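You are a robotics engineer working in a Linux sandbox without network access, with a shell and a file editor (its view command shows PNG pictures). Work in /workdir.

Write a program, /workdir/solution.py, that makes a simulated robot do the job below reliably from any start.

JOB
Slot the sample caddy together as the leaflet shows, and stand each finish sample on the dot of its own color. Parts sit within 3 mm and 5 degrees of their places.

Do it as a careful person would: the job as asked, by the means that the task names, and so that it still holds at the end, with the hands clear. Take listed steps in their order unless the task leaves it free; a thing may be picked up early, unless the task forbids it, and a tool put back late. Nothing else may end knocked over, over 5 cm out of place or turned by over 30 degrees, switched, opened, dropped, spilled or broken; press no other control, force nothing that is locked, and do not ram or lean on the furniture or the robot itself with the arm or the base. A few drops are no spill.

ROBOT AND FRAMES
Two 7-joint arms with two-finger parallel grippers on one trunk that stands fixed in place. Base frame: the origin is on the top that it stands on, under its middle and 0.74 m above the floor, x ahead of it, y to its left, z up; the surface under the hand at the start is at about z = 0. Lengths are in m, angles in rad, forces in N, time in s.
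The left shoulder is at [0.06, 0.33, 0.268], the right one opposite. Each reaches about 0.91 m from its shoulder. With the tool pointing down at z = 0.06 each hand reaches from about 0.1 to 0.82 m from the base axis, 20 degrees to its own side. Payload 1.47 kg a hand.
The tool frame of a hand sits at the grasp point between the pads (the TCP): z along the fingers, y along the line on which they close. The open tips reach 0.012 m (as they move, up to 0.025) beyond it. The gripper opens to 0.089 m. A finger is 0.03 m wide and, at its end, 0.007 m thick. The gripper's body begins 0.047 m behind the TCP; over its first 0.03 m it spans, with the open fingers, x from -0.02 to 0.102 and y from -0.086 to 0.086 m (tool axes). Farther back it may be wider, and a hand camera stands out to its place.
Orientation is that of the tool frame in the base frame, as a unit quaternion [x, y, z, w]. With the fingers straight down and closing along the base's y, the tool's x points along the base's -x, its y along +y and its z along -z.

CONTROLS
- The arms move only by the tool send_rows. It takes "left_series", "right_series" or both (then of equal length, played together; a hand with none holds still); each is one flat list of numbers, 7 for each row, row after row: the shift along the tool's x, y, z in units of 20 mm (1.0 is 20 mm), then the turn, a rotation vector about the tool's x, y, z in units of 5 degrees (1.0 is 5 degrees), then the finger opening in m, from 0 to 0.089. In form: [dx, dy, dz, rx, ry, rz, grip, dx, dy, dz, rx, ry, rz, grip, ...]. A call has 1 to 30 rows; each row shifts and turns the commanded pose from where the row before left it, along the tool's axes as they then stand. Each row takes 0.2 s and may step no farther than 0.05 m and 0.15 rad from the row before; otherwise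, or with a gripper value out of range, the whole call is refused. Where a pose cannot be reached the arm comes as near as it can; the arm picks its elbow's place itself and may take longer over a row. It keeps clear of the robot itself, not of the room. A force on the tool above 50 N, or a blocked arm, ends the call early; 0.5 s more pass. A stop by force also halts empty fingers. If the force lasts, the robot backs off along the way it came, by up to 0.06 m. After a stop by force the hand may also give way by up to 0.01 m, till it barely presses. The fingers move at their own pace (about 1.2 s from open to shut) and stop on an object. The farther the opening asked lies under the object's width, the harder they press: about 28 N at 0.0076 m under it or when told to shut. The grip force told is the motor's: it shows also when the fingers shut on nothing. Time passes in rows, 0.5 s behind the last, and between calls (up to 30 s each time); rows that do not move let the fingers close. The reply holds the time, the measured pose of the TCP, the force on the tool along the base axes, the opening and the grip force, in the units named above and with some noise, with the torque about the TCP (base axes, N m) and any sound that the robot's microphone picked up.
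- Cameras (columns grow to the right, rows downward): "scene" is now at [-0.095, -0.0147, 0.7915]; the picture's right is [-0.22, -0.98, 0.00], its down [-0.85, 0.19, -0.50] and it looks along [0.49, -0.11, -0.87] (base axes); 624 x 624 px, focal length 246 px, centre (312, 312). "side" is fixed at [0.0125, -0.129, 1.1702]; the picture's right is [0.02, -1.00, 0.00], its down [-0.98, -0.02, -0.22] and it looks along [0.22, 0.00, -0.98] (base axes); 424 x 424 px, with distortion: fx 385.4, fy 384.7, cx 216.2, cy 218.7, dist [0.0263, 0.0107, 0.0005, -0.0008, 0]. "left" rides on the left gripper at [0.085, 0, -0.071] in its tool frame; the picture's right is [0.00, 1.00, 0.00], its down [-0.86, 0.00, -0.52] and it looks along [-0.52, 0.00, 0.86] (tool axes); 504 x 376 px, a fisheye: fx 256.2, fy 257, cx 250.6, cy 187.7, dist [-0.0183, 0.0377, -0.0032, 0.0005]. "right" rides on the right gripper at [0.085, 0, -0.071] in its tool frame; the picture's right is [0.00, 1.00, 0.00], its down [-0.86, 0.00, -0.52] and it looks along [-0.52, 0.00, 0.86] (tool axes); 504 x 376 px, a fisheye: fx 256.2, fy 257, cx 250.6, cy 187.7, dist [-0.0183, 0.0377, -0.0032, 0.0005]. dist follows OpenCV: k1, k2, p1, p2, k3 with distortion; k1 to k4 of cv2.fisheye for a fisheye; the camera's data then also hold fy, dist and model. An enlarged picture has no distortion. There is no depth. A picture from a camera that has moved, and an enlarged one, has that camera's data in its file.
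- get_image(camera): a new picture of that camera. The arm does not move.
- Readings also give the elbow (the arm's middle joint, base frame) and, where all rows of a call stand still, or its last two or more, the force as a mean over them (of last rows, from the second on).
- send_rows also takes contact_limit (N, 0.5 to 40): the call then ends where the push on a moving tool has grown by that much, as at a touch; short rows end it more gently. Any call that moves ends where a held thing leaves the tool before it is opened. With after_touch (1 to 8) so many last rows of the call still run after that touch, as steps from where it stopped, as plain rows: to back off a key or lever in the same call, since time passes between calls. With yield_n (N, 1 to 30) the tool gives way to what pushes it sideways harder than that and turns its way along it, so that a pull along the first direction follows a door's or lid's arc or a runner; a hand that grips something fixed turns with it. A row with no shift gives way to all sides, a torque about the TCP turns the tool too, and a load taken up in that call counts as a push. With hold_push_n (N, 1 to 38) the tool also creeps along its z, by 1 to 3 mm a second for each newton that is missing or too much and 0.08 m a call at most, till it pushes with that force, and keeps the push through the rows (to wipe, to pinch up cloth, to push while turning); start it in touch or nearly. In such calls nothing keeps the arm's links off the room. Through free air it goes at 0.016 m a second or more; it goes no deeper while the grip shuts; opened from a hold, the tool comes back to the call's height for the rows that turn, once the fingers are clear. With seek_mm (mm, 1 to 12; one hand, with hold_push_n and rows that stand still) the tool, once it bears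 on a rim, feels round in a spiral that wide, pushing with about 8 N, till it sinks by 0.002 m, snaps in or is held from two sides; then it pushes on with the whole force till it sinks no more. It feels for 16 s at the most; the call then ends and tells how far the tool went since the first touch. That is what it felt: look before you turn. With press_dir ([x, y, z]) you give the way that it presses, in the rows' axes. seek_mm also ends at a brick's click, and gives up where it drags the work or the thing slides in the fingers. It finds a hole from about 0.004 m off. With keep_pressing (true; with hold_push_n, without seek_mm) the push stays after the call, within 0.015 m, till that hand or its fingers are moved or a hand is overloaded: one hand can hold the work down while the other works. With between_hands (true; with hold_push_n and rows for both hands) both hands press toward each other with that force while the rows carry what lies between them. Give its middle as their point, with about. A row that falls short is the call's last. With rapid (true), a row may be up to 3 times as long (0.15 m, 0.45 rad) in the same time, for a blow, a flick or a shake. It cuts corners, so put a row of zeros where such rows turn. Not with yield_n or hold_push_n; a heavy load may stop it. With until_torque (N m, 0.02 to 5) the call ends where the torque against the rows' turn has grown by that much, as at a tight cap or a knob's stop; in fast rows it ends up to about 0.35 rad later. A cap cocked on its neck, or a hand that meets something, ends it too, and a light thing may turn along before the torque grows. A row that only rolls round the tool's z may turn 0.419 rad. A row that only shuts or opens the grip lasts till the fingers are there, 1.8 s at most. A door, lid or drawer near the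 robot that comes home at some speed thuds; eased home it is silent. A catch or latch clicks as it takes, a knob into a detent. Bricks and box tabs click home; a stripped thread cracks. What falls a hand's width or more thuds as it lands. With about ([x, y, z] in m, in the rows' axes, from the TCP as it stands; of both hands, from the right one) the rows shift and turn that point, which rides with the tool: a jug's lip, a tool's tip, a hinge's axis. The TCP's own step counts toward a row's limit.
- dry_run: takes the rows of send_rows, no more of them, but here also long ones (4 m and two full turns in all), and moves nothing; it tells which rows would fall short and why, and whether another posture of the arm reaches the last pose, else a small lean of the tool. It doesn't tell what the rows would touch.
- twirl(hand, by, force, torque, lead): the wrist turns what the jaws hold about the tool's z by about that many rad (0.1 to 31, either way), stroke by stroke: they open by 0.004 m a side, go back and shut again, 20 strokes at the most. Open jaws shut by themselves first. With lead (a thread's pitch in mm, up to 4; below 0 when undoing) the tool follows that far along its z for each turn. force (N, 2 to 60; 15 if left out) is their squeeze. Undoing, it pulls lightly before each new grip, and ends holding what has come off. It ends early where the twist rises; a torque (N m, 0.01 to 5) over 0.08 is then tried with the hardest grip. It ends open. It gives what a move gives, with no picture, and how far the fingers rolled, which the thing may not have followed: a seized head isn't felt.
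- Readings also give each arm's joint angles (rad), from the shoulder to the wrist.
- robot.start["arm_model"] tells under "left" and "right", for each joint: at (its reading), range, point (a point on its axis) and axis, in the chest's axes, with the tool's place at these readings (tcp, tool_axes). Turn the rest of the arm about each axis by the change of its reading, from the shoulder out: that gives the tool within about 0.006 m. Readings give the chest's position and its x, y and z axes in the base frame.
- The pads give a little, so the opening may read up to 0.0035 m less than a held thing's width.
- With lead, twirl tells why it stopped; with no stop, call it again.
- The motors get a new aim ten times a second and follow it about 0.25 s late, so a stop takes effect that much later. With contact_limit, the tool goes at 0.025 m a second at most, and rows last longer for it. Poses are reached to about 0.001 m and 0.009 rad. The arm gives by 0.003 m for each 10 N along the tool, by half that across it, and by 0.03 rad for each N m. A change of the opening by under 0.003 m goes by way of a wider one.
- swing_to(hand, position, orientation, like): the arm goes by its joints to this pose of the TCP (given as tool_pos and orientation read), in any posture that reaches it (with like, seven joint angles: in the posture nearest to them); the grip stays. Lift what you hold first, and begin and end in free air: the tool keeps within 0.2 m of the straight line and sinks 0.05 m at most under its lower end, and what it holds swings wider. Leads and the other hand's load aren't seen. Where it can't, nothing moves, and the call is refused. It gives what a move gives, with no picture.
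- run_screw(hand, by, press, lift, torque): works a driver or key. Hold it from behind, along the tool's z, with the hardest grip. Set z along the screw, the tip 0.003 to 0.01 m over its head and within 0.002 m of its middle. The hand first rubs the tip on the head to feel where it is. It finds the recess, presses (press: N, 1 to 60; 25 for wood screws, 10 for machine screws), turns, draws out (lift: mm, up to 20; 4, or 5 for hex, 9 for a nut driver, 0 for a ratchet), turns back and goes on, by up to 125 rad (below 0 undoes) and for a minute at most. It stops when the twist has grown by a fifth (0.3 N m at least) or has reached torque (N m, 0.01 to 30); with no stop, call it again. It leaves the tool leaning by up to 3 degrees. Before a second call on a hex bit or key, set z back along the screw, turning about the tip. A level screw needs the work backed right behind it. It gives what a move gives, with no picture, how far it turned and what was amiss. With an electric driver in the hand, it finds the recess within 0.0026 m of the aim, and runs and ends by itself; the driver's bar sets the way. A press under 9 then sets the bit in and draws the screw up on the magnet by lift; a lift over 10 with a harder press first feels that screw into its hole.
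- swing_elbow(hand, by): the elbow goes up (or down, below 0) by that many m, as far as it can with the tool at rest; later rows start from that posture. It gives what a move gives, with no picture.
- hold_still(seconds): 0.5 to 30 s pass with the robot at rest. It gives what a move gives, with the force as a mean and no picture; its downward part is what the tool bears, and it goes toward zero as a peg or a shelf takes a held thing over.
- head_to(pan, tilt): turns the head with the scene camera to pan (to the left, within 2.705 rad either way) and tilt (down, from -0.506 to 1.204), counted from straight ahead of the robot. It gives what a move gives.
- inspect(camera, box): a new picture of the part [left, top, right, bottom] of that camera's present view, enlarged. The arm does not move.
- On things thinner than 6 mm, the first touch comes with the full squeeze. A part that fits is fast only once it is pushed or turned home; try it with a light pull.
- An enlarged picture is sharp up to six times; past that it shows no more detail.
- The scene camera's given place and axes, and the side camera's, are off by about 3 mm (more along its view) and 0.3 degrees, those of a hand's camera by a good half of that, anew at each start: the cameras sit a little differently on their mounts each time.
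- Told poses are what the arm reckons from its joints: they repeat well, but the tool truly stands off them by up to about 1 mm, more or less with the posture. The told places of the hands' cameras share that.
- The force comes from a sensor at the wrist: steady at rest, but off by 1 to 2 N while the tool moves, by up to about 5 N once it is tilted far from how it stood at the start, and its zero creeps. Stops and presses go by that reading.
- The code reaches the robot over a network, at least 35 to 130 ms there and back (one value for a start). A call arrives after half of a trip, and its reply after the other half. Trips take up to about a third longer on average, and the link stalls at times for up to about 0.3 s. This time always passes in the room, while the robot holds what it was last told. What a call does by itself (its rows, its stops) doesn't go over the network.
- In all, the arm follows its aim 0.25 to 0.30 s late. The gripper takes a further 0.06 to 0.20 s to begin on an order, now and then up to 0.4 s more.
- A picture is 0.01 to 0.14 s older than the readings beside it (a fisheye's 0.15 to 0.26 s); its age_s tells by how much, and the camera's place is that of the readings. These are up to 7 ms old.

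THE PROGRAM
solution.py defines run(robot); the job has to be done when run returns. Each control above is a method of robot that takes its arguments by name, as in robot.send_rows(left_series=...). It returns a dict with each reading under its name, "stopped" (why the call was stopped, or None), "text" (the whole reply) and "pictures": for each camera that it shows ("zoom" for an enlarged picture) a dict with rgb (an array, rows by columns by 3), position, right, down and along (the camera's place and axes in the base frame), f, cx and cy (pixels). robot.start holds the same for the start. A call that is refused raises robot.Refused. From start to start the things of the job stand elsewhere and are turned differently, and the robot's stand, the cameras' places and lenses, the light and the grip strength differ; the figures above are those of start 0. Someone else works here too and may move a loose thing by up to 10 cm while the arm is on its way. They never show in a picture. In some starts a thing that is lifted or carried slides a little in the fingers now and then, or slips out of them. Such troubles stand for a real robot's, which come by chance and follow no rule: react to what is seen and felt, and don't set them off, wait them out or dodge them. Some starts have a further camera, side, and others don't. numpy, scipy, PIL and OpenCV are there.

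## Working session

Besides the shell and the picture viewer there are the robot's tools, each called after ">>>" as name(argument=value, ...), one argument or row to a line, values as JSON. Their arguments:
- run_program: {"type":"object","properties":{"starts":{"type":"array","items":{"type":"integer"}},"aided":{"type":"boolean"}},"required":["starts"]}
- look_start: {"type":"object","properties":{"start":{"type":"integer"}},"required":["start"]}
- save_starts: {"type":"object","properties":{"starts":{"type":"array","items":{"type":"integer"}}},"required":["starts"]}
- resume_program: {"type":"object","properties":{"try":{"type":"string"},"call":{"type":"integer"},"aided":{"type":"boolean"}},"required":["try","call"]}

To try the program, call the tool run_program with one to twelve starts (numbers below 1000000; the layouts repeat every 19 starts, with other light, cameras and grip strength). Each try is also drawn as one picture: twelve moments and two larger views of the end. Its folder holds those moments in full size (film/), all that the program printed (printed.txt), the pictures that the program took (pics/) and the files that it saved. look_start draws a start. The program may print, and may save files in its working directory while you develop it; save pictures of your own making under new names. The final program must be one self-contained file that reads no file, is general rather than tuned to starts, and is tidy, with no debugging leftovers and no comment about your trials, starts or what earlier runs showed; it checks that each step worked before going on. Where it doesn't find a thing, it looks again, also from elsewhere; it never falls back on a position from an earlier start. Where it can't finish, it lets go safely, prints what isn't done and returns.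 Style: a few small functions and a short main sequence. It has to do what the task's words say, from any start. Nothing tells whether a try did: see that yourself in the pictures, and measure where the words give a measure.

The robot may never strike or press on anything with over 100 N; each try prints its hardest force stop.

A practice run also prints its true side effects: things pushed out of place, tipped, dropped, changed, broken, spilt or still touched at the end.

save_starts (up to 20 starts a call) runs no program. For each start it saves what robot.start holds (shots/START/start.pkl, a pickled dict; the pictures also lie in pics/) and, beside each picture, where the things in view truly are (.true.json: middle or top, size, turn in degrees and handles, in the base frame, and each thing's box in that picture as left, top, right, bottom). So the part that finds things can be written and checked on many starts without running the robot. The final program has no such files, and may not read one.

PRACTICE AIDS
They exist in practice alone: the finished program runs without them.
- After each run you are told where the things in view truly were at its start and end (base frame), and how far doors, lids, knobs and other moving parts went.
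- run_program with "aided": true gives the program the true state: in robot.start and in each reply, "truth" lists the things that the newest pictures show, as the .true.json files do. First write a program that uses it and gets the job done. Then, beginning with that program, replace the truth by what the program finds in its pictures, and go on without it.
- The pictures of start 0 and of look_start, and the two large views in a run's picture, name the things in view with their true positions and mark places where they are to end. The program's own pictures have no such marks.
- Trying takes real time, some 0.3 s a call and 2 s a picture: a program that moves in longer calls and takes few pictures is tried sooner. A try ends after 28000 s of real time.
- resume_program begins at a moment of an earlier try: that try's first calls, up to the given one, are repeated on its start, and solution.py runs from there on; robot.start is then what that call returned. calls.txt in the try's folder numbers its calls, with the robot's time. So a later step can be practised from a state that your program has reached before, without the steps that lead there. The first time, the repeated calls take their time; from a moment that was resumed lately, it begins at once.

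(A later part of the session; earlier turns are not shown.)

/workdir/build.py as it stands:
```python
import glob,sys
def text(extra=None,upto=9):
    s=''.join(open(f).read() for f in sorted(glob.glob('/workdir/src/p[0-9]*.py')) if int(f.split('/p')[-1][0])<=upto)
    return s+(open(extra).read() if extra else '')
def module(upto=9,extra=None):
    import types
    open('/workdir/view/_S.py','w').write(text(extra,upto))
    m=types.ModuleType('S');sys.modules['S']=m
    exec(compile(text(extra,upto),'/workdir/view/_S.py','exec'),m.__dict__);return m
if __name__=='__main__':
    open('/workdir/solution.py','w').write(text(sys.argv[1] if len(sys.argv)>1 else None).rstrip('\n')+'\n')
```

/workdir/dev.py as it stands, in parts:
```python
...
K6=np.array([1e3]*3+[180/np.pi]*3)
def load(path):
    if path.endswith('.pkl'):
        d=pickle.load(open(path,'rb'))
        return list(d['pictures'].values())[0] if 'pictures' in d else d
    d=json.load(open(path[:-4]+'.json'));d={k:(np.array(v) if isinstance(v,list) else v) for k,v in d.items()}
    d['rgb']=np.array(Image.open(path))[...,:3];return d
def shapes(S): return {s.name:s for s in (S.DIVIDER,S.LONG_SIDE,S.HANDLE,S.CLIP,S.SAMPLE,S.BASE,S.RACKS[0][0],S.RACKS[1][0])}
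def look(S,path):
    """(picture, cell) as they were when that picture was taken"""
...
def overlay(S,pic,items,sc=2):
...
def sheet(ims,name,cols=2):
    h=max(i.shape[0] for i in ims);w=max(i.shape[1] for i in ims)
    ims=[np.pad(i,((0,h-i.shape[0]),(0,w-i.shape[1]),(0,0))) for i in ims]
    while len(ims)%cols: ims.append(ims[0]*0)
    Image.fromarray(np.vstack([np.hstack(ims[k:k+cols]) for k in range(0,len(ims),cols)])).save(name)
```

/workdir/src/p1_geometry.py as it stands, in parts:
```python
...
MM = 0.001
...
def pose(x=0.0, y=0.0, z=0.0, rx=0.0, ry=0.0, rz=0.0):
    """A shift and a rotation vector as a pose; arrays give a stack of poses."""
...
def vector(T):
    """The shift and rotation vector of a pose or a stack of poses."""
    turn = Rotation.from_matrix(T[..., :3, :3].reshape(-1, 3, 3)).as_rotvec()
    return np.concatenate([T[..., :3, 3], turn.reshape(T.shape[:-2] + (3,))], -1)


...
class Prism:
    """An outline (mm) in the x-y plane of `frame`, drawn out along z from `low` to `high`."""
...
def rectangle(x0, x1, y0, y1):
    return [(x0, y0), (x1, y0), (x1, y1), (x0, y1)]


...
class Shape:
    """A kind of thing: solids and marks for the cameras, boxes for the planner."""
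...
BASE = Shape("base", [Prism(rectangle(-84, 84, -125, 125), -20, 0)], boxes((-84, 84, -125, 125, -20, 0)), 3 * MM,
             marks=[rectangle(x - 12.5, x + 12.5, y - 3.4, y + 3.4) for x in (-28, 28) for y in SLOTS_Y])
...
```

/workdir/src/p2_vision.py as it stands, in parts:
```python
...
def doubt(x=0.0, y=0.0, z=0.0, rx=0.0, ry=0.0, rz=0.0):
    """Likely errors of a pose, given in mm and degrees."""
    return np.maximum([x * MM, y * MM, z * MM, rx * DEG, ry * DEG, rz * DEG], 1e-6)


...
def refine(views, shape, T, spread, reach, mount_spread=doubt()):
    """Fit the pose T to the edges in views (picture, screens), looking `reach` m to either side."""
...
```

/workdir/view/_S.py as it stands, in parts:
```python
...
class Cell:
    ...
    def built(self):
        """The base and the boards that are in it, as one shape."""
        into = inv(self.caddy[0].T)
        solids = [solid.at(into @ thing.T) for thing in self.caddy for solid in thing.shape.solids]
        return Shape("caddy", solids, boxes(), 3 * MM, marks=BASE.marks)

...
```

```bash
cd /workdir && grep -E "=====|is_seated|lower|calibrate|refine track|locate|FAILED" runs/015_start31/log.txt | cut -c1-200 | head -120
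```

```text
3 #5 locate base [351.69  14.12  20.    -0.     0.    -5.91] share 0.89 shown 1.00 close 0.80 moved [ 7.45  7.65 -0.   -0.    0.   -0.17]
4 #18 locate base [352.33  12.07  20.    -0.     0.    -6.15] share 1.00 shown 1.00 close 0.93 moved [ 0.85 -1.98  0.   -0.   -0.   -0.24]
4 #18   refine calibrate base [352.07  13.09  20.    -0.     0.    -6.11] share 1.00 shown 1.00 close 0.96 moved [-0.36  0.99  0.   -0.   -0.    0.04]
4 #18 calibrate left base [352.07  13.09  20.    -0.     0.    -6.11] mount [ 0.1  -1.19  0.48  0.03 -0.07 -0.06]
5 #32 locate base [349.56  13.62  20.    -0.    -0.    -5.92] share 0.99 shown 1.00 close 0.91 moved [-2.56  0.27  0.    0.   -0.    0.19]
5 #32   refine calibrate base [352.97  14.1   20.    -0.    -0.    -5.93] share 0.99 shown 1.00 close 0.96 moved [ 3.34  0.83  0.    0.   -0.   -0.01]
5 #32 calibrate right base [352.97  14.1   20.    -0.    -0.    -5.93] mount [-0.27  2.08  2.59 -0.05  0.04  0.  ]
24 #52   refine calibrate_scene base [352.97  14.1   20.    -0.    -0.    -5.93] share 0.83 shown 1.00 close 0.83 moved [ 0. -0. -0.  0.  0.  0.]
24 #52 calibrate_scene [-0.6  -0.62 -9.14  0.09  0.05  0.02]
24 #52 ===== 0 short divider
24 #57   refine track short divider [371.85 198.44  15.96   0.18  -0.05 174.11] share 0.95 shown 0.73 close 0.84 moved [ 0.11 -0.56 -0.04 -0.03 -0.12  0.13]
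24 #61   refine track short divider [371.98 198.24  16.26   0.33  -0.04 174.08] share 0.90 shown 0.84 close 0.79 moved [-0.15  0.19  0.3   0.01 -0.09 -0.02]
25 #68   refine track short divider [343.5  -80.72 180.58  -0.33  -0.4  173.83] share 0.88 shown 0.63 close 0.76 moved [-0.51  0.2   0.83 -0.12  0.12 -0.06]
26 #68 locate short divider [341.61 -80.44 182.66   0.5   -0.44 173.75] share 0.81 shown 0.62 close 0.69 moved [ 1.39  0.12  2.91 -0.12 -0.42 -0.14]
26 #72   refine track short divider [343.35 -80.45  36.86  -0.52  -0.2  173.91] share 0.91 shown 0.58 close 0.81 moved [-0.44  0.36  0.63  0.01  0.24  0.01]
26 #75 lower True off [-0.89 -0.94 -0.12]
26 #80   refine track short divider [342.46 -81.69  21.14   0.06   0.18 174.04] share 0.88 shown 0.89 close 0.78 moved [ 0.56  0.36  1.14  0.12 -0.03 -0.02]
26 #80 is_seated True
26 #80 ===== 1 short divider
27 #84   refine track short divider [376.26 238.07  15.98   0.18   0.   174.12] share 0.92 shown 0.73 close 0.80 moved [-0.11 -0.43 -0.02  0.01 -0.11  0.15]
27 #88   refine track short divider [376.38 237.77  16.38   0.19   0.1  174.  ] share 0.90 shown 0.84 close 0.78 moved [-0.15  0.28  0.4   0.07 -0.01 -0.13]
27 #95   refine track short divider [350.16 -17.19 180.76   0.09   0.06 174.01] share 0.90 shown 0.62 close 0.77 moved [-0.25  0.34  0.39  0.03  0.04 -0.01]
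28 #99   refine track short divider [349.76 -17.01  36.03  -0.03   0.   174.08] share 0.88 shown 0.59 close 0.77 moved [-0.25  0.38  0.26  0.    0.12  0.04]
29 #99 locate short divider [349.76 -17.01  36.03  -0.03   0.   174.08] share 0.88 shown 0.59 close 0.77 moved [-0.25  0.38  0.26  0.    0.12  0.04]
29 #100 lower True off [-0.09 -0.37 -0.17]
29 #105   refine track short divider [349.74 -17.33  20.8   -0.13  -0.05 174.06] share 0.90 shown 0.89 close 0.80 moved [-0.03 -0.4   0.8  -0.04  0.09 -0.  ]
29 #105 is_seated True
29 #105 ===== 2 short divider
29 #109   refine track short divider [380.33 278.07  15.86   0.17  -0.05 174.09] share 0.87 shown 0.73 close 0.79 moved [ 0.04 -0.64 -0.14 -0.02 -0.11  0.12]
29 #109 locate short divider [380.33 278.08  15.85   0.16  -0.05 174.09] share 0.87 shown 0.73 close 0.79 moved [ 0.04 -0.65 -0.15 -0.02 -0.11  0.12]
30 #113   refine track short divider [380.4  277.93  16.22   0.3   -0.17 174.07] share 0.87 shown 0.84 close 0.76 moved [-0.08  0.14  0.36 -0.08 -0.09 -0.02]
30 #113 locate short divider [380.4  277.93  16.22   0.3   -0.17 174.07] share 0.87 shown 0.84 close 0.76 moved [-0.08  0.14  0.36 -0.08 -0.09 -0.02]
30 #120   refine track short divider [356.97  46.37 180.5   -0.04   0.33 174.02] share 0.96 shown 0.60 close 0.84 moved [-0.45  0.42  0.61  0.07  0.06  0.03]
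30 #124   refine track short divider [357.01  47.29  36.87  -0.2    0.42 174.06] share 0.95 shown 0.61 close 0.83 moved [-0.38  0.5   0.39  0.12  0.16  0.07]
30 #127 lower True off [-1.57 -1.99 -0.56]
30 #132   refine track short divider [355.38  45.48  21.02  -0.16   0.09 174.04] share 0.96 shown 0.87 close 0.85 moved [ 0.85  0.54  1.02  0.06  0.11 -0.03]
30 #132 is_seated True
30 #132 ===== 3 short divider
31 #137   refine track short divider [384.31 316.87  15.81   0.08  -0.08 173.82] share 0.95 shown 0.73 close 0.83 moved [ 0.15  0.36 -0.19 -0.05 -0.06 -0.15]
31 #141   refine track short divider [384.39 316.77  15.98   0.14  -0.17 173.85] share 0.89 shown 0.83 close 0.79 moved [-0.09  0.09  0.17 -0.06 -0.04  0.03]
32 #148   refine track short divider [362.83 109.32 181.37   0.17  -0.12 173.58] share 0.74 shown 0.62 close 0.62 moved [-0.39 -0.38  0.96 -0.27 -0.01 -0.59]
33 #148 locate short divider [360.93 109.11 183.86   0.53   0.02 173.9 ] share 0.82 shown 0.59 close 0.67 moved [ 1.48  0.04  3.45 -0.16 -0.24 -0.28]
33 #152   refine track short divider [362.08 109.27  37.53   0.12  -0.15 173.8 ] share 0.83 shown 0.61 close 0.69 moved [-0.45 -0.2   0.93 -0.29  0.01 -0.4 ]
35 #152 locate short divider [362.15 109.27  37.57   0.03  -0.15 173.8 ] share 0.82 shown 0.61 close 0.69 moved [-0.52 -0.21  0.97 -0.3   0.07 -0.41]
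35 #153 lower True off [ 0.12  0.14 -0.91]
35 #158   refine track short divider [361.48 109.14  22.51  -0.12  -0.05 174.24] share 0.95 shown 0.91 close 0.75 moved [ 1.36  0.59  2.51 -0.04  0.07  0.18]
35 #158 is_seated False
35 #162   refine track short divider [362.77 107.48  22.14  -0.37  -0.09 173.78] share 0.96 shown 0.87 close 0.82 moved [-1.46  1.53 -0.38 -0.03  0.17 -0.46]
36 #166   refine track short divider [362.28 108.26  20.64  -0.09   0.19 174.14] share 0.98 shown 0.92 close 0.82 moved [ 0.58 -0.72 -1.5   0.19 -0.18  0.35]
36 #173   refine track short divider [362.52 109.74 179.95   0.34  -0.76 173.66] share 0.73 shown 0.64 close 0.64 moved [-0.09 -0.38  0.22 -0.41 -0.29 -0.52]
37 #173 locate short divider [360.9  109.52 182.35   0.44  -0.57 173.93] share 0.85 shown 0.64 close 0.69 moved [ 1.5  -0.    2.61 -0.28 -0.35 -0.25]
38 #177   refine track short divider [362.19 109.35  37.17   0.22  -0.79 173.84] share 0.81 shown 0.63 close 0.66 moved [-0.36 -0.26  0.44 -0.43 -0.22 -0.37]
39 #177 locate short divider [362.26 109.35  37.22   0.12  -0.79 173.83] share 0.82 shown 0.62 close 0.66 moved [-0.43 -0.26  0.5  -0.43 -0.16 -0.37]
39 #178 lower True off [-0.13 -0.49 -0.36]
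39 #183   refine track short divider [360.91 109.06  22.58  -0.11  -0.05 174.25] share 0.94 shown 0.92 close 0.75 moved [ 1.92  0.73  2.58 -0.04  0.07  0.18]
39 #183 is_seated False
40 #187   refine track short divider [362.24 107.34  22.23  -0.45  -0.11 173.78] share 0.97 shown 0.87 close 0.83 moved [-1.49  1.57 -0.35 -0.05  0.22 -0.47]
40 #191   refine track short divider [361.81 108.09  20.74  -0.25   0.14 174.11] share 0.98 shown 0.92 close 0.83 moved [ 0.52 -0.69 -1.49  0.17 -0.12  0.33]
41 #198   refine track short divider [362.48 109.77 180.74   0.17  -0.7  173.69] share 0.77 shown 0.63 close 0.64 moved [-0.15 -0.36  0.76 -0.39 -0.32 -0.51]
42 #198 locate short divider [361.03 109.55 183.08   0.1   -0.52 173.93] share 0.85 shown 0.62 close 0.70 moved [ 1.27  0.    3.1  -0.28 -0.28 -0.27]
42 #202   refine track short divider [361.5  109.29  36.91   0.08  -0.72 173.79] share 0.76 shown 0.62 close 0.66 moved [-0.16 -0.3   0.53 -0.41 -0.27 -0.43]
43 #202 locate short divider [361.46 109.28  36.9    0.13  -0.71 173.79] share 0.77 shown 0.62 close 0.66 moved [-0.13 -0.29  0.52 -0.4  -0.3  -0.42]
43 #203 lower True off [-0.27 -0.15 -0.31]
43 #208   refine track short divider [360.65 109.04  22.34  -0.11  -0.1  174.27] share 0.97 shown 0.92 close 0.75 moved [ 2.17  0.78  2.34 -0.07  0.07  0.2 ]
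43 #208 is_seated False
44 #212   refine track short divider [361.73 107.51  22.08  -0.38  -0.13 173.82] share 0.96 shown 0.87 close 0.83 moved [-1.22  1.42 -0.27 -0.03  0.18 -0.45]
44 #216   refine track short divider [361.41 108.09  20.93  -0.2    0.04 174.1 ] share 0.98 shown 0.92 close 0.83 moved [ 0.39 -0.54 -1.15  0.12 -0.12  0.28]
45 #223   refine track short divider [362.6  109.66 180.51   0.33  -0.64 173.73] share 0.79 shown 0.61 close 0.67 moved [-0.12 -0.32  0.11 -0.38 -0.25 -0.48]
46 #223 locate short divider [361.   109.39 183.62  -0.25  -0.43 174.03] share 0.85 shown 0.65 close 0.71 moved [ 1.44  0.11  3.21 -0.26  0.14 -0.18]
46 #227   refine track short divider [361.   109.1   36.31   0.18  -0.72 173.76] share 0.74 shown 0.62 close 0.64 moved [-0.29 -0.34  0.22 -0.41 -0.16 -0.47]
48 #227 locate short divider [359.78 108.92  38.38   0.66  -0.51 173.92] share 0.73 shown 0.61 close 0.66 moved [ 0.9  -0.03  2.29 -0.25 -0.47 -0.3 ]
48 #228 lower True off [0.1  0.03 0.39]
48 #233   refine track short divider [360.3  109.03  22.37  -0.12  -0.11 174.29] share 0.92 shown 0.92 close 0.73 moved [ 2.53  0.82  2.37 -0.07  0.07  0.22]
48 #233 is_seated False
48 #237   refine track short divider [361.41 107.12  22.04  -0.46  -0.12 173.82] share 0.97 shown 0.87 close 0.84 moved [-1.29  1.79 -0.33 -0.02  0.22 -0.47]
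49 #241   refine track short divider [360.83 108.1   20.24  -0.14   0.34 174.2 ] share 0.97 shown 0.92 close 0.79 moved [ 0.68 -0.92 -1.8   0.31 -0.19  0.38]
49 #248   refine track short divider [362.79 109.63 180.94   0.36  -0.25 173.73] share 0.77 shown 0.63 close 0.65 moved [-0.45 -0.3   0.91 -0.38 -0.26 -0.46]
50 #248 locate short divider [360.78 109.4  183.53   0.76  -0.08 174.06] share 0.88 shown 0.60 close 0.70 moved [ 1.52  0.14  3.5  -0.25 -0.52 -0.14]
50 #252   refine track short divider [360.43 109.34  37.44   0.35  -0.14 173.87] share 0.82 shown 0.62 close 0.69 moved [-0.39 -0.15  0.73 -0.31 -0.26 -0.35]
52 #252 locate short divider [360.38 109.34  37.39   0.4   -0.15 173.87] share 0.83 shown 0.62 close 0.68 moved [-0.34 -0.15  0.68 -0.31 -0.3  -0.35]
52 #253 lower True off [-0.16 -0.12 -0.58]
52 #258   refine track short divider [359.91 109.18  22.5   -0.27  -0.11 174.29] share 0.88 shown 0.92 close 0.70 moved [ 2.92  0.71  2.5  -0.08  0.18  0.22]
52 #258 is_seated False
52 #262   refine track short divider [361.01 107.55  22.15  -0.51  -0.13 173.81] share 0.97 shown 0.87 close 0.83 moved [-1.25  1.52 -0.35 -0.03  0.15 -0.48]
53 #266   refine track short divider [360.5  108.41  20.51  -0.23   0.17 174.17] share 0.98 shown 0.92 close 0.82 moved [ 0.61 -0.8  -1.64  0.21 -0.17  0.36]
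53 #273   refine track short divider [362.69 110.14 179.99   0.61  -0.33 173.75] share 0.78 shown 0.62 close 0.67 moved [-0.01 -0.19  0.33 -0.22 -0.29 -0.44]
54 #273 locate short divider [360.9  109.94 181.93   1.32  -0.15 174.02] share 0.87 shown 0.61 close 0.71 moved [ 1.76  0.19  2.26 -0.08 -0.75 -0.16]
55 #277   refine track short divider [359.56 109.77  36.77   0.52  -0.62 173.8 ] share 0.76 shown 0.62 close 0.65 moved [-0.16 -0.3   0.51 -0.43 -0.24 -0.42]
56 #277 locate short divider [358.41 109.6   38.73   0.95  -0.4  173.96] share 0.77 shown 0.62 close 0.68 moved [ 0.97 -0.01  2.46 -0.26 -0.51 -0.25]
56 #278 lower True off [-0.34  0.62  0.06]
56 #283   refine track short divider [359.06 109.57  22.98  -0.21  -0.05 174.28] share 0.87 shown 0.93 close 0.71 moved [ 3.81  0.41  2.98 -0.04  0.14  0.21]
57 #283 locate short divider [356.61 109.1   26.16   0.71   0.17 174.4 ] share 0.94 shown 0.93 close 0.81 moved [ 6.2   1.13  6.16  0.14 -0.46  0.34]
57 #283 is_seated False
57 #287   refine track short divider [360.34 106.8   25.61   0.21  -0.2  173.77] share 0.84 shown 0.89 close 0.63 moved [-3.94  1.93 -0.53 -0.26  0.32 -0.63]
57 #287 locate short divider [360.78 106.88  25.11   0.05  -0.17 173.67] share 0.91 shown 0.88 close 0.69 moved [-4.38  1.8  -1.02 -0.25  0.42 -0.73]
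58 #291   refine track short divider [360.76 107.38  24.21  -0.39   0.02 173.27] share 0.58 shown 0.93 close 0.52 moved [-0.36 -0.62 -1.4   0.12  0.4  -0.5 ]
58 #291 locate short divider [360.14 108.81  24.37   0.22   0.08 174.13] share 0.76 shown 0.93 close 0.62 moved [ 0.42 -1.97 -1.25  0.18  0.    0.36]
58 #298   refine track short divider [360.73 110.2  177.84   1.    -0.27 173.76] share 0.88 shown 0.63 close 0.72 moved [ 1.63  0.16 -1.61 -0.15 -0.43 -0.14]
59 #298 locate short divider [362.48 110.39 176.03   0.18  -0.43 173.5 ] share 0.82 shown 0.64 close 0.68 moved [-0.11 -0.22 -3.42 -0.29  0.11 -0.4 ]
59 #302   refine track short divider [357.34 109.78  35.     0.05  -0.4  174.2 ] share 0.79 shown 0.62 close 0.67 moved [ 1.26  0.12 -1.36 -0.18 -0.2  -0.19]
60 #302 locate short divider [358.69 109.86  32.78  -0.5   -0.37 173.99] share 0.74 shown 0.63 close 0.66 moved [-0.07 -0.09 -3.59 -0.17  0.17 -0.4 ]
60 #305 lower False off [-1.97  0.98  2.81]
60 #309   refine track short divider [357.97 110.95  35.39   2.4    0.25 174.19] share 0.83 shown 0.64 close 0.68 moved [ 1.75  0.1  -1.98 -0.21 -1.19 -0.18]
61 #309 locate short divider [358.67 110.9   36.77  -0.24   0.32 174.22] share 0.84 shown 0.65 close 0.70 moved [ 1.05  0.09 -0.59 -0.25  0.54 -0.17]
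61 #312 lower True off [-0.74  0.03  1.12]
62 #317   refine track short divider [360.4  110.45  22.06  -0.14  -0.02 174.4 ] share 0.97 shown 0.92 close 0.79 moved [ 2.57 -0.6   2.06 -0.02  0.09  0.34]
62 #317 is_seated False
62 #321   refine track short divider [361.43 109.    21.78  -0.47  -0.09 173.98] share 0.97 shown 0.87 close 0.82 moved [-1.16  1.35 -0.28 -0.06  0.21 -0.42]
62 #325   refine track short divider [361.04 109.53  20.85  -0.3    0.01 174.27] share 0.98 shown 0.92 close 0.83 moved [ 0.45 -0.49 -0.93  0.07 -0.11  0.29]
62 #332   refine track short divider [362.64 109.5  180.38   0.35  -0.73 173.39] share 0.76 shown 0.63 close 0.64 moved [-0.13 -0.31  0.45 -0.35 -0.31 -0.49]
63 #332 locate short divider [360.83 109.31 182.51   0.91  -0.58 173.67] share 0.87 shown 0.62 close 0.70 moved [ 1.66  0.07  2.58 -0.23 -0.68 -0.2 ]
63 #336   refine track short divider [359.15 110.54  36.41   0.58  -0.21 173.98] share 0.78 shown 0.63 close 0.66 moved [-0.01 -0.27  0.15 -0.4  -0.29 -0.42]
64 #336 locate short divider [357.89 110.34  38.4    1.22   0.06 174.14] share 0.81 shown 0.63 close 0.69 moved [ 1.23  0.06  2.14 -0.2  -0.7  -0.25]
64 #339 lower True off [-1.93  0.58 -0.31]
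64 #344   refine track short divider [359.81 110.87  22.25  -0.02  -0.27 174.63] share 0.84 shown 0.90 close 0.62 moved [ 3.2  -0.96  2.25 -0.18  0.    0.56]
65 #344 locate short divider [356.62 110.31  26.49   0.76   0.22 174.96] share 0.93 shown 0.92 close 0.81 moved [ 6.31 -0.07  6.49  0.17 -0.49  0.9 ]
65 #344 is_seated False
65 #348   refine track short divider [360.29 108.2   26.16   0.49   0.14 173.74] share 0.80 shown 0.89 close 0.61 moved [-3.84  1.78 -0.3  -0.07  0.17 -1.22]
65 #348 locate short divider [360.74 107.99  25.42   0.1   -0.19 174.2 ] share 0.92 shown 0.88 close 0.68 moved [-4.32  1.95 -1.04 -0.29  0.42 -0.76]
66 #352   refine track short divider [360.72 108.66  23.96  -0.36   0.03 173.89] share 0.58 shown 0.93 close 0.53 moved [ 0.09 -0.67 -1.46  0.13  0.31 -0.31]
```

```bash
cd /workdir && grep -E "=====|is_seated|lower|calibrate|FAILED" runs/015_start22/log.txt | cut -c1-200 | head -70; grep -B4 "is_seated False" runs/015_start22/log.txt | cut -c1-200 | head -20
```

```text
4 #16   refine calibrate base [352.01 113.79  20.     0.     0.    -6.02] share 1.00 shown 0.99 close 0.98 moved [-1.42 -1.45  0.    0.    0.    0.01]
4 #16 calibrate left base [352.01 113.79  20.     0.     0.    -6.02] mount [-1.28  0.64  0.45 -0.03 -0.07 -0.03]
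5 #29   refine calibrate base [352.68 113.45  20.     0.     0.    -6.01] share 1.00 shown 0.99 close 0.98 moved [-0.72  0.48 -0.    0.   -0.   -0.01]
5 #29 calibrate right base [352.68 113.45  20.     0.     0.    -6.01] mount [ 0.61 -0.39 -1.77 -0.06 -0.   -0.01]
29 #66   refine calibrate_scene base [352.68 113.45  20.     0.     0.    -6.01] share 0.84 shown 0.98 close 0.86 moved [ 0. -0. -0.  0.  0.  0.]
29 #66 calibrate_scene [-2.55 -0.76 -0.58  0.04  0.32  0.11]
30 #66 ===== 0 short divider
31 #86 lower True off [ 0.3  -0.61  1.51]
31 #91 is_seated True
31 #91 ===== 1 short divider
33 #111 lower True off [ 0.03 -0.11  1.21]
33 #116 is_seated True
33 #116 ===== 2 short divider
34 #138 lower True off [-1.38  0.28  0.18]
34 #143 is_seated True
34 #143 ===== 3 short divider
36 #165 lower True off [-0.9  -0.83 -0.58]
36 #170 is_seated True
36 #170 ===== 4 long side
38 #192 lower True off [-1.39  0.65 -0.93]
38 #197 is_seated True
38 #197 ===== 5 long side
40 #220 lower True off [-1.51  0.64 -0.73]
40 #225 is_seated False
42 #245 lower True off [-0.05  0.4   0.21]
42 #250 is_seated True
42 #250 ===== 6 handle panel
47 #270 lower True off [ 0.19 -0.24  2.27]
47 #275 is_seated False
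48 #295 lower True off [ 0.28 -0.4   0.81]
49 #300 is_seated False
51 #320 lower True off [ 0.16 -0.41  2.1 ]
52 #325 is_seated False
53 #345 lower True off [ 0.18 -0.47  0.71]
53 #350 is_seated False
55 #370 lower True off [ 0.66 -1.14  0.65]
55 #375 is_seated False
57 #395 lower True off [ 0.17 -1.11  1.  ]
57 #400 is_seated False
59 #420 lower True off [ 0.15 -0.14  1.56]
59 #425 is_seated False
60 #445 lower True off [ 0.19 -0.59  1.05]
60 #450 is_seated False
61 #470 lower True off [ 0.41 -0.42  1.01]
62 #475 is_seated False
63 #495 lower True off [ 0.13 -0.46  0.95]
64 #500 is_seated False
40 #224     picture left
40 #225     picture scene
40 #225   refine track long side [299.04 122.01  17.89   0.9   -2.7   84.38] share 0.66 shown 0.68 close 0.63 moved [ 2.9  -0.76 -2.11 -1.04 -2.38  0.41]
40 #225 locate long side [296.18 121.24  20.91   0.2    0.19  82.99] share 0.84 shown 0.85 close 0.78 moved [ 1.84  2.    0.91  0.25  0.   -1.  ]
40 #225 is_seated False
--
47 #274     picture left
47 #275     picture scene
47 #275   refine track handle panel [353.3  115.07  21.26  -0.8   -0.77  83.74] share 0.53 shown 0.76 close 0.49 moved [ 1.68 -0.45  1.26 -1.01 -0.03 -0.26]
47 #275 locate handle panel [349.67 115.14  22.21   0.72  -0.12  83.18] share 0.80 shown 0.80 close 0.70 moved [ 1.36  3.17  2.21  0.42 -0.52 -0.81]
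47 #275 is_seated False
--
48 #299     picture left
48 #300     picture scene
48 #300   refine track handle panel [353.07 115.15  21.26  -0.58  -0.74  83.78] share 0.51 shown 0.79 close 0.48 moved [ 1.73 -0.2   1.26 -0.85 -0.14 -0.21]
49 #300 locate handle panel [350.03 115.02  22.01   0.6   -0.12  83.17] share 0.86 shown 0.80 close 0.76 moved [ 1.29  2.8   2.01  0.34 -0.45 -0.83]
49 #300 is_seated False
--
51 #324     picture left
51 #325     picture scene
```

```bash
cd /workdir && cat > t3.py <<'E'
import build,sys
from dev import *
S=build.module();MM=S.MM
ims=[]
for run,k,base,mount in (('015_start31',6,[352.97,14.1,20,0,0,-5.93],[-0.6,-0.62,-9.14,0.09,0.05,0.02]),('015_start22',None,[352.68,113.45,20,0,0,-6.01],[-2.55,-0.76,-0.58,0.04,0.32,0.11])):
    fs=sorted(glob.glob(f'runs/{run}/look_*.pkl'));zs=[f for f in fs if pickle.load(open(f,'rb'))['data']['f']>600]
    p,c=look(S,zs[0]);print(zs[0],p.data['f'],p.size,len(zs));p.T=p.T@S.pose(*np.array(mount)/K6)
    ims.append(overlay(S,p,[(S.BASE,S.pose(*np.array(base)/K6),p.screens)],1))
for f in ('runs/015_start31/look_0148.pkl','runs/015_start31/look_0158.pkl','runs/015_start22/look_0215.pkl','runs/015_start22/look_0275.pkl'):
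    p,c=look(S,f);it=[(c.built(),c.caddy[0].T,p.screens)]
    for h,l in c.d['load'].items():
        if l: it.append((shapes(S)[l[0]],c.d['tools'][h]@l[1],p.screens))
    ims.append(overlay(S,p,it,1))
sheet(ims,'view/a.png',3)
E
ls runs/015_start22/look_021*; python3 t3.py; awk '/===== 0/,/===== 1/' runs/015_start31/log.txt | cut -c1-220 | tail -22;  awk '/===== 2/,/===== 3/' runs/015_start31/log.txt | cut -c1-220 | grep -E "line_up|send_rows" | tail -12
```

```text
runs/015_start22/look_0212.pkl
runs/015_start22/look_0213.pkl
runs/015_start22/look_0216.pkl
runs/015_start22/look_0217.pkl
runs/015_start31/look_0006.pkl 1548.6 [624 624] 41
runs/015_start22/look_0004.pkl 1236.7 [624 624] 52
26 #68   refine measure_held short divider [342.97 -80.77 179.77  -0.14  -0.29 173.88] share 0.90 shown 0.87 close 0.72 moved [ 0.02  0.31  0.02 -0.04  0.   -0.01]
26 #68   refine line_up caddy [352.56  14.22  19.88  -0.03  -0.01  -5.88] share 1.00 shown 0.89 close 0.98 moved [-0.42  0.08 -0.12 -0.03 -0.01  0.05]
26 #68 line_up tool off home [   1.1     0.81 -159.54    0.21    0.11    0.2 ] lag [0.15 0.14 0.54 0.13 0.12 0.14]
26 #69     send_rows right 127.9 [342.3 -80.8  80.8] F [0.1, 0.3, 0.0] gap 0.006 23.3 {'contact_limit': 6}  
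26 #71     picture right
26 #72     picture scene
26 #72   refine track short divider [343.35 -80.45  36.86  -0.52  -0.2  173.91] share 0.91 shown 0.58 close 0.81 moved [-0.44  0.36  0.63  0.01  0.24  0.01]
26 #72   refine measure_held short divider [342.89 -80.36  36.25  -0.17  -0.32 173.91] share 0.98 shown 0.82 close 0.80 moved [ 0.02  0.32  0.02 -0.05  0.01  0.01]
26 #72   refine line_up caddy [352.79  14.13  19.98  -0.01   0.07  -5.89] share 0.99 shown 0.70 close 0.97 moved [-0.18  0.01 -0.02 -0.01  0.07  0.05]
26 #72 line_up tool off home [ -0.37  -0.1  -16.48   0.31   0.2    0.17] lag [-0.09 -0.05 -0.55  0.32  0.11  0.2 ]
26 #73     send_rows right 130.6 [342.8 -80.9  74.2] F [-0.4, -0.5, 0.1] gap 0.006 23.3 {'contact_limit': 8} stopped in row 2 (right hand): touch 
26 #74     send_rows right 133.6 [341.9 -82.   64.4] F [0.1, -0.2, 1.0] gap 0.006 23.1 {'hold_push_n': 10, 'seek_mm': 3, 'press_dir': [-0.0058831757958474305, 0.0023141024360019444, 0.9999800163865625]} stopped in row 1 
26 #75     send_rows right 134.8 [341.8 -81.9  64.4] F [-0.3, 0.0, 1.2] gap 0.006 23.1 {'contact_limit': 12} stopped in row 1 (right hand): touch 
26 #75 lower True off [-0.89 -0.94 -0.12]
26 #76     send_rows right 136.0 [341.8 -81.9  64.3] F [0.1, 0.1, 0.4] gap 0.0127 0.2   
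26 #77     send_rows right 137.7 [341.8 -82.4 195.2] F [0.2, -0.1, 0.1] gap 0.0127 0.0   
26 #77 put done
26 #79     picture right
26 #80     picture scene
26 #80   refine track short divider [342.46 -81.69  21.14   0.06   0.18 174.04] share 0.88 shown 0.89 close 0.78 moved [ 0.56  0.36  1.14  0.12 -0.03 -0.02]
26 #80 is_seated True
26 #80 ===== 1 short divider
30 #115     send_rows right 195.6 [380.8 277.8  61.5] F [0.2, -0.2, 0.1] gap 0.006 23.5   
30 #116     send_rows right 197.6 [380.5 276.8 225.4] F [0.4, 0.4, 0.4] gap 0.006 23.3   
30 #120   refine line_up caddy [353.2   14.4   20.47  -0.26  -0.11  -5.87] share 0.97 shown 0.93 close 0.84 moved [ 0.2   0.32  0.47 -0.25 -0.12  0.07]
30 #120 line_up tool off home [  -0.08    1.71 -159.6     0.06   -0.1     0.06] lag [-0.03  0.01  0.08 -0.23  0.04  0.03]
30 #121     send_rows right 208.0 [356.5  46.7  81.5] F [-0.1, 0.5, 0.1] gap 0.006 23.6 {'contact_limit': 6}  
30 #124   refine line_up caddy [353.4   14.43  20.54  -0.25  -0.01  -5.89] share 0.96 shown 0.83 close 0.84 moved [ 0.39  0.37  0.54 -0.25 -0.02  0.04]
30 #124 line_up tool off home [ -0.4    0.12 -16.24   0.06   0.01   0.05] lag [-0.06 -0.02 -0.31  0.06 -0.1   0.06]
30 #125     send_rows right 210.8 [357.   47.   75.3] F [-0.1, 0.3, 0.6] gap 0.006 23.8 {'contact_limit': 8} stopped in row 2 (right hand): touch 
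30 #126     send_rows right 219.4 [355.4  44.7  65.1] F [0.0, 0.2, 1.7] gap 0.006 22.8 {'hold_push_n': 10, 'seek_mm': 3, 'press_dir': [0.0018926618880451705, -0.002100514935939946, 0.9999960028260023]} stopped in row 1 (
30 #127     send_rows right 220.6 [355.4  44.8  65.1] F [0.4, 0.0, 1.2] gap 0.006 23.9 {'contact_limit': 12} stopped in row 1 (right hand): touch 
30 #128     send_rows right 221.6 [355.4  44.8  65. ] F [0.1, 0.4, 0.5] gap 0.0127 0.0   
30 #129     send_rows right 223.3 [354.7  45.  194.3] F [0.2, 0.3, 0.0] gap 0.0127 0.0   Traceback (most recent call last):
  File "/workdir/t3.py", line 10, in <module>
    p,c=look(S,f);it=[(c.built(),c.caddy[0].T,p.screens)]
        ~~~~^^^^^
  File "/workdir/dev.py", line 14, in look
    d=pickle.load(open(path,'rb'));p=S.Picture(d['data']);p.T=d['T'];p.mat=d['mat'];p.screens=S.Boxes(*d['screens'])
                  ~~~~^^^^^^^^^^^
FileNotFoundError: [Errno 2] No such file or directory: 'runs/015_start22/look_0215.pkl'
```

```bash
cd /workdir && sed -i 's/look_0215/look_0213/' t3.py && python3 t3.py
```

```text
runs/015_start31/look_0006.pkl 1548.6 [624 624] 41
runs/015_start22/look_0004.pkl 1236.7 [624 624] 52
```

View /workdir/view/a.png

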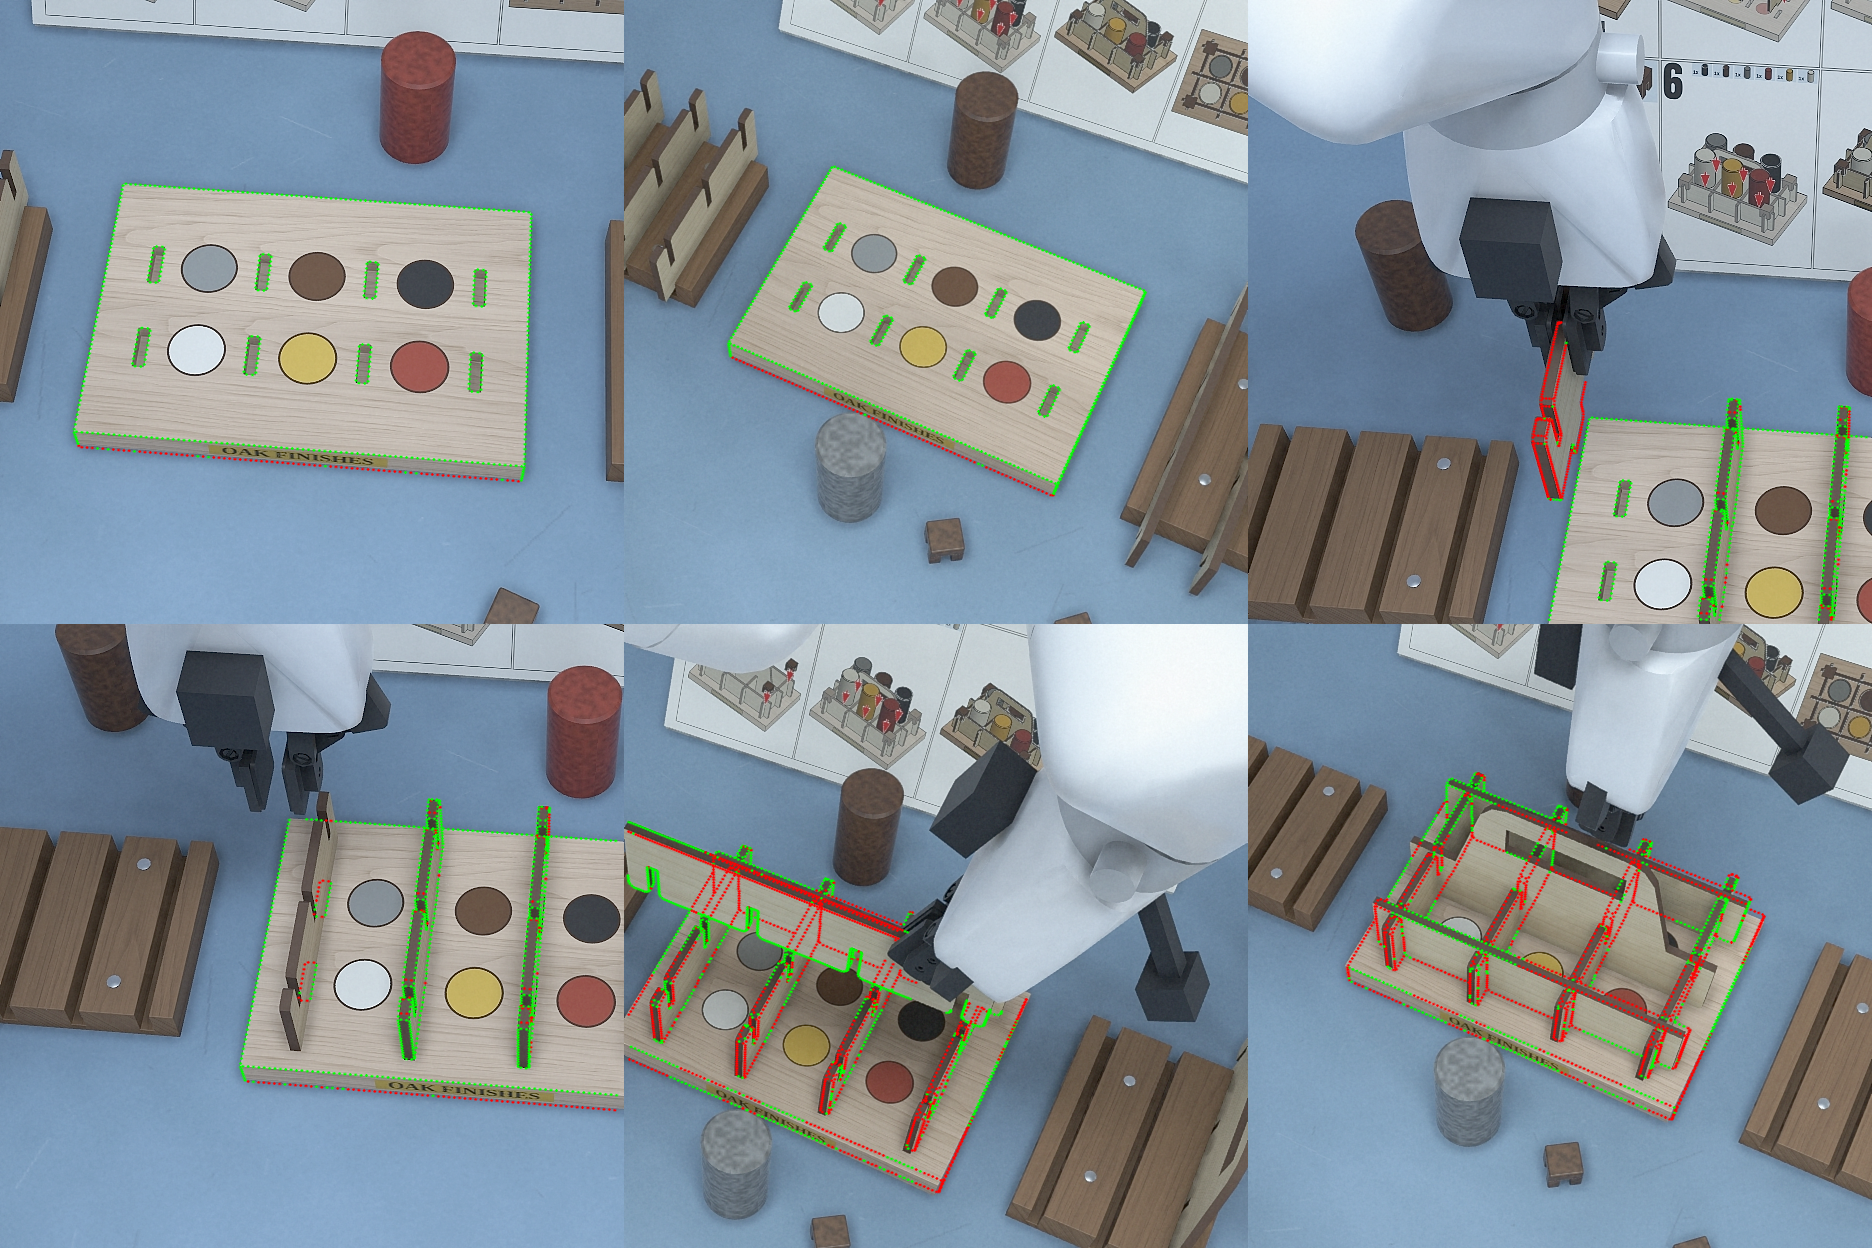

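```bash
cd /workdir && cat > t3.py <<'E'
import build,sys
from dev import *
S=build.module();MM=S.MM
for run,base in (('015_start31',[352.97,14.1,20,0,0,-5.93]),('015_start22',[352.68,113.45,20,0,0,-6.01])):
    fs=sorted(glob.glob(f'runs/{run}/look_*.pkl'));z=[f for f in fs[:6] if pickle.load(open(f,'rb'))['data']['f']>600][0]
    p,c=look(S,z)
    for th in (14,15,16,17,18,19,20):
        B=S.Shape("base", [S.Prism(S.rectangle(-84, 84, -125, 125), -th, 0)], S.BASE.boxes, 3 * MM,marks=S.BASE.marks)
        f=S.refine([(p,p.screens)],B,S.pose(*np.array(base)/K6),S.doubt(),12*MM,S.doubt(3,3,4,.3,.3,.3));print(th,round(f.share,3),round(f.closeness,3),S.vector(f.mount)*K6)
E
python3 t3.py
```

```text
14 0.884 0.874 [-0.14 -1.18 -8.68  0.06  0.02  0.02]
15 0.911 0.876 [ 0.01 -1.37 -8.57  0.05  0.02  0.02]
16 0.982 0.91 [-0.06 -1.31 -8.61  0.05  0.02  0.01]
17 0.987 0.948 [-0.47 -0.74 -8.97  0.08  0.04  0.  ]
18 0.965 0.892 [-0.76 -0.31 -9.25  0.11  0.06  0.  ]
19 0.847 0.836 [-0.76 -0.28 -9.3   0.11  0.06  0.01]
20 0.826 0.829 [-0.58 -0.62 -9.14  0.09  0.05  0.02]
14 0.884 0.895 [-0.8  -1.12  0.08  0.04  0.21  0.12]
15 0.953 0.896 [-0.93 -1.13  0.03  0.04  0.22  0.12]
16 0.982 0.924 [-1.05 -1.21 -0.04  0.03  0.23  0.11]
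17 0.962 0.944 [-1.89 -0.8  -0.27  0.05  0.28  0.11]
18 0.987 0.931 [-2.53 -0.46 -0.46  0.06  0.32  0.1 ]
19 0.927 0.86 [-2.72 -0.44 -0.55  0.06  0.33  0.11]
20 0.819 0.843 [-2.68 -0.68 -0.6   0.05  0.33  0.11]
```

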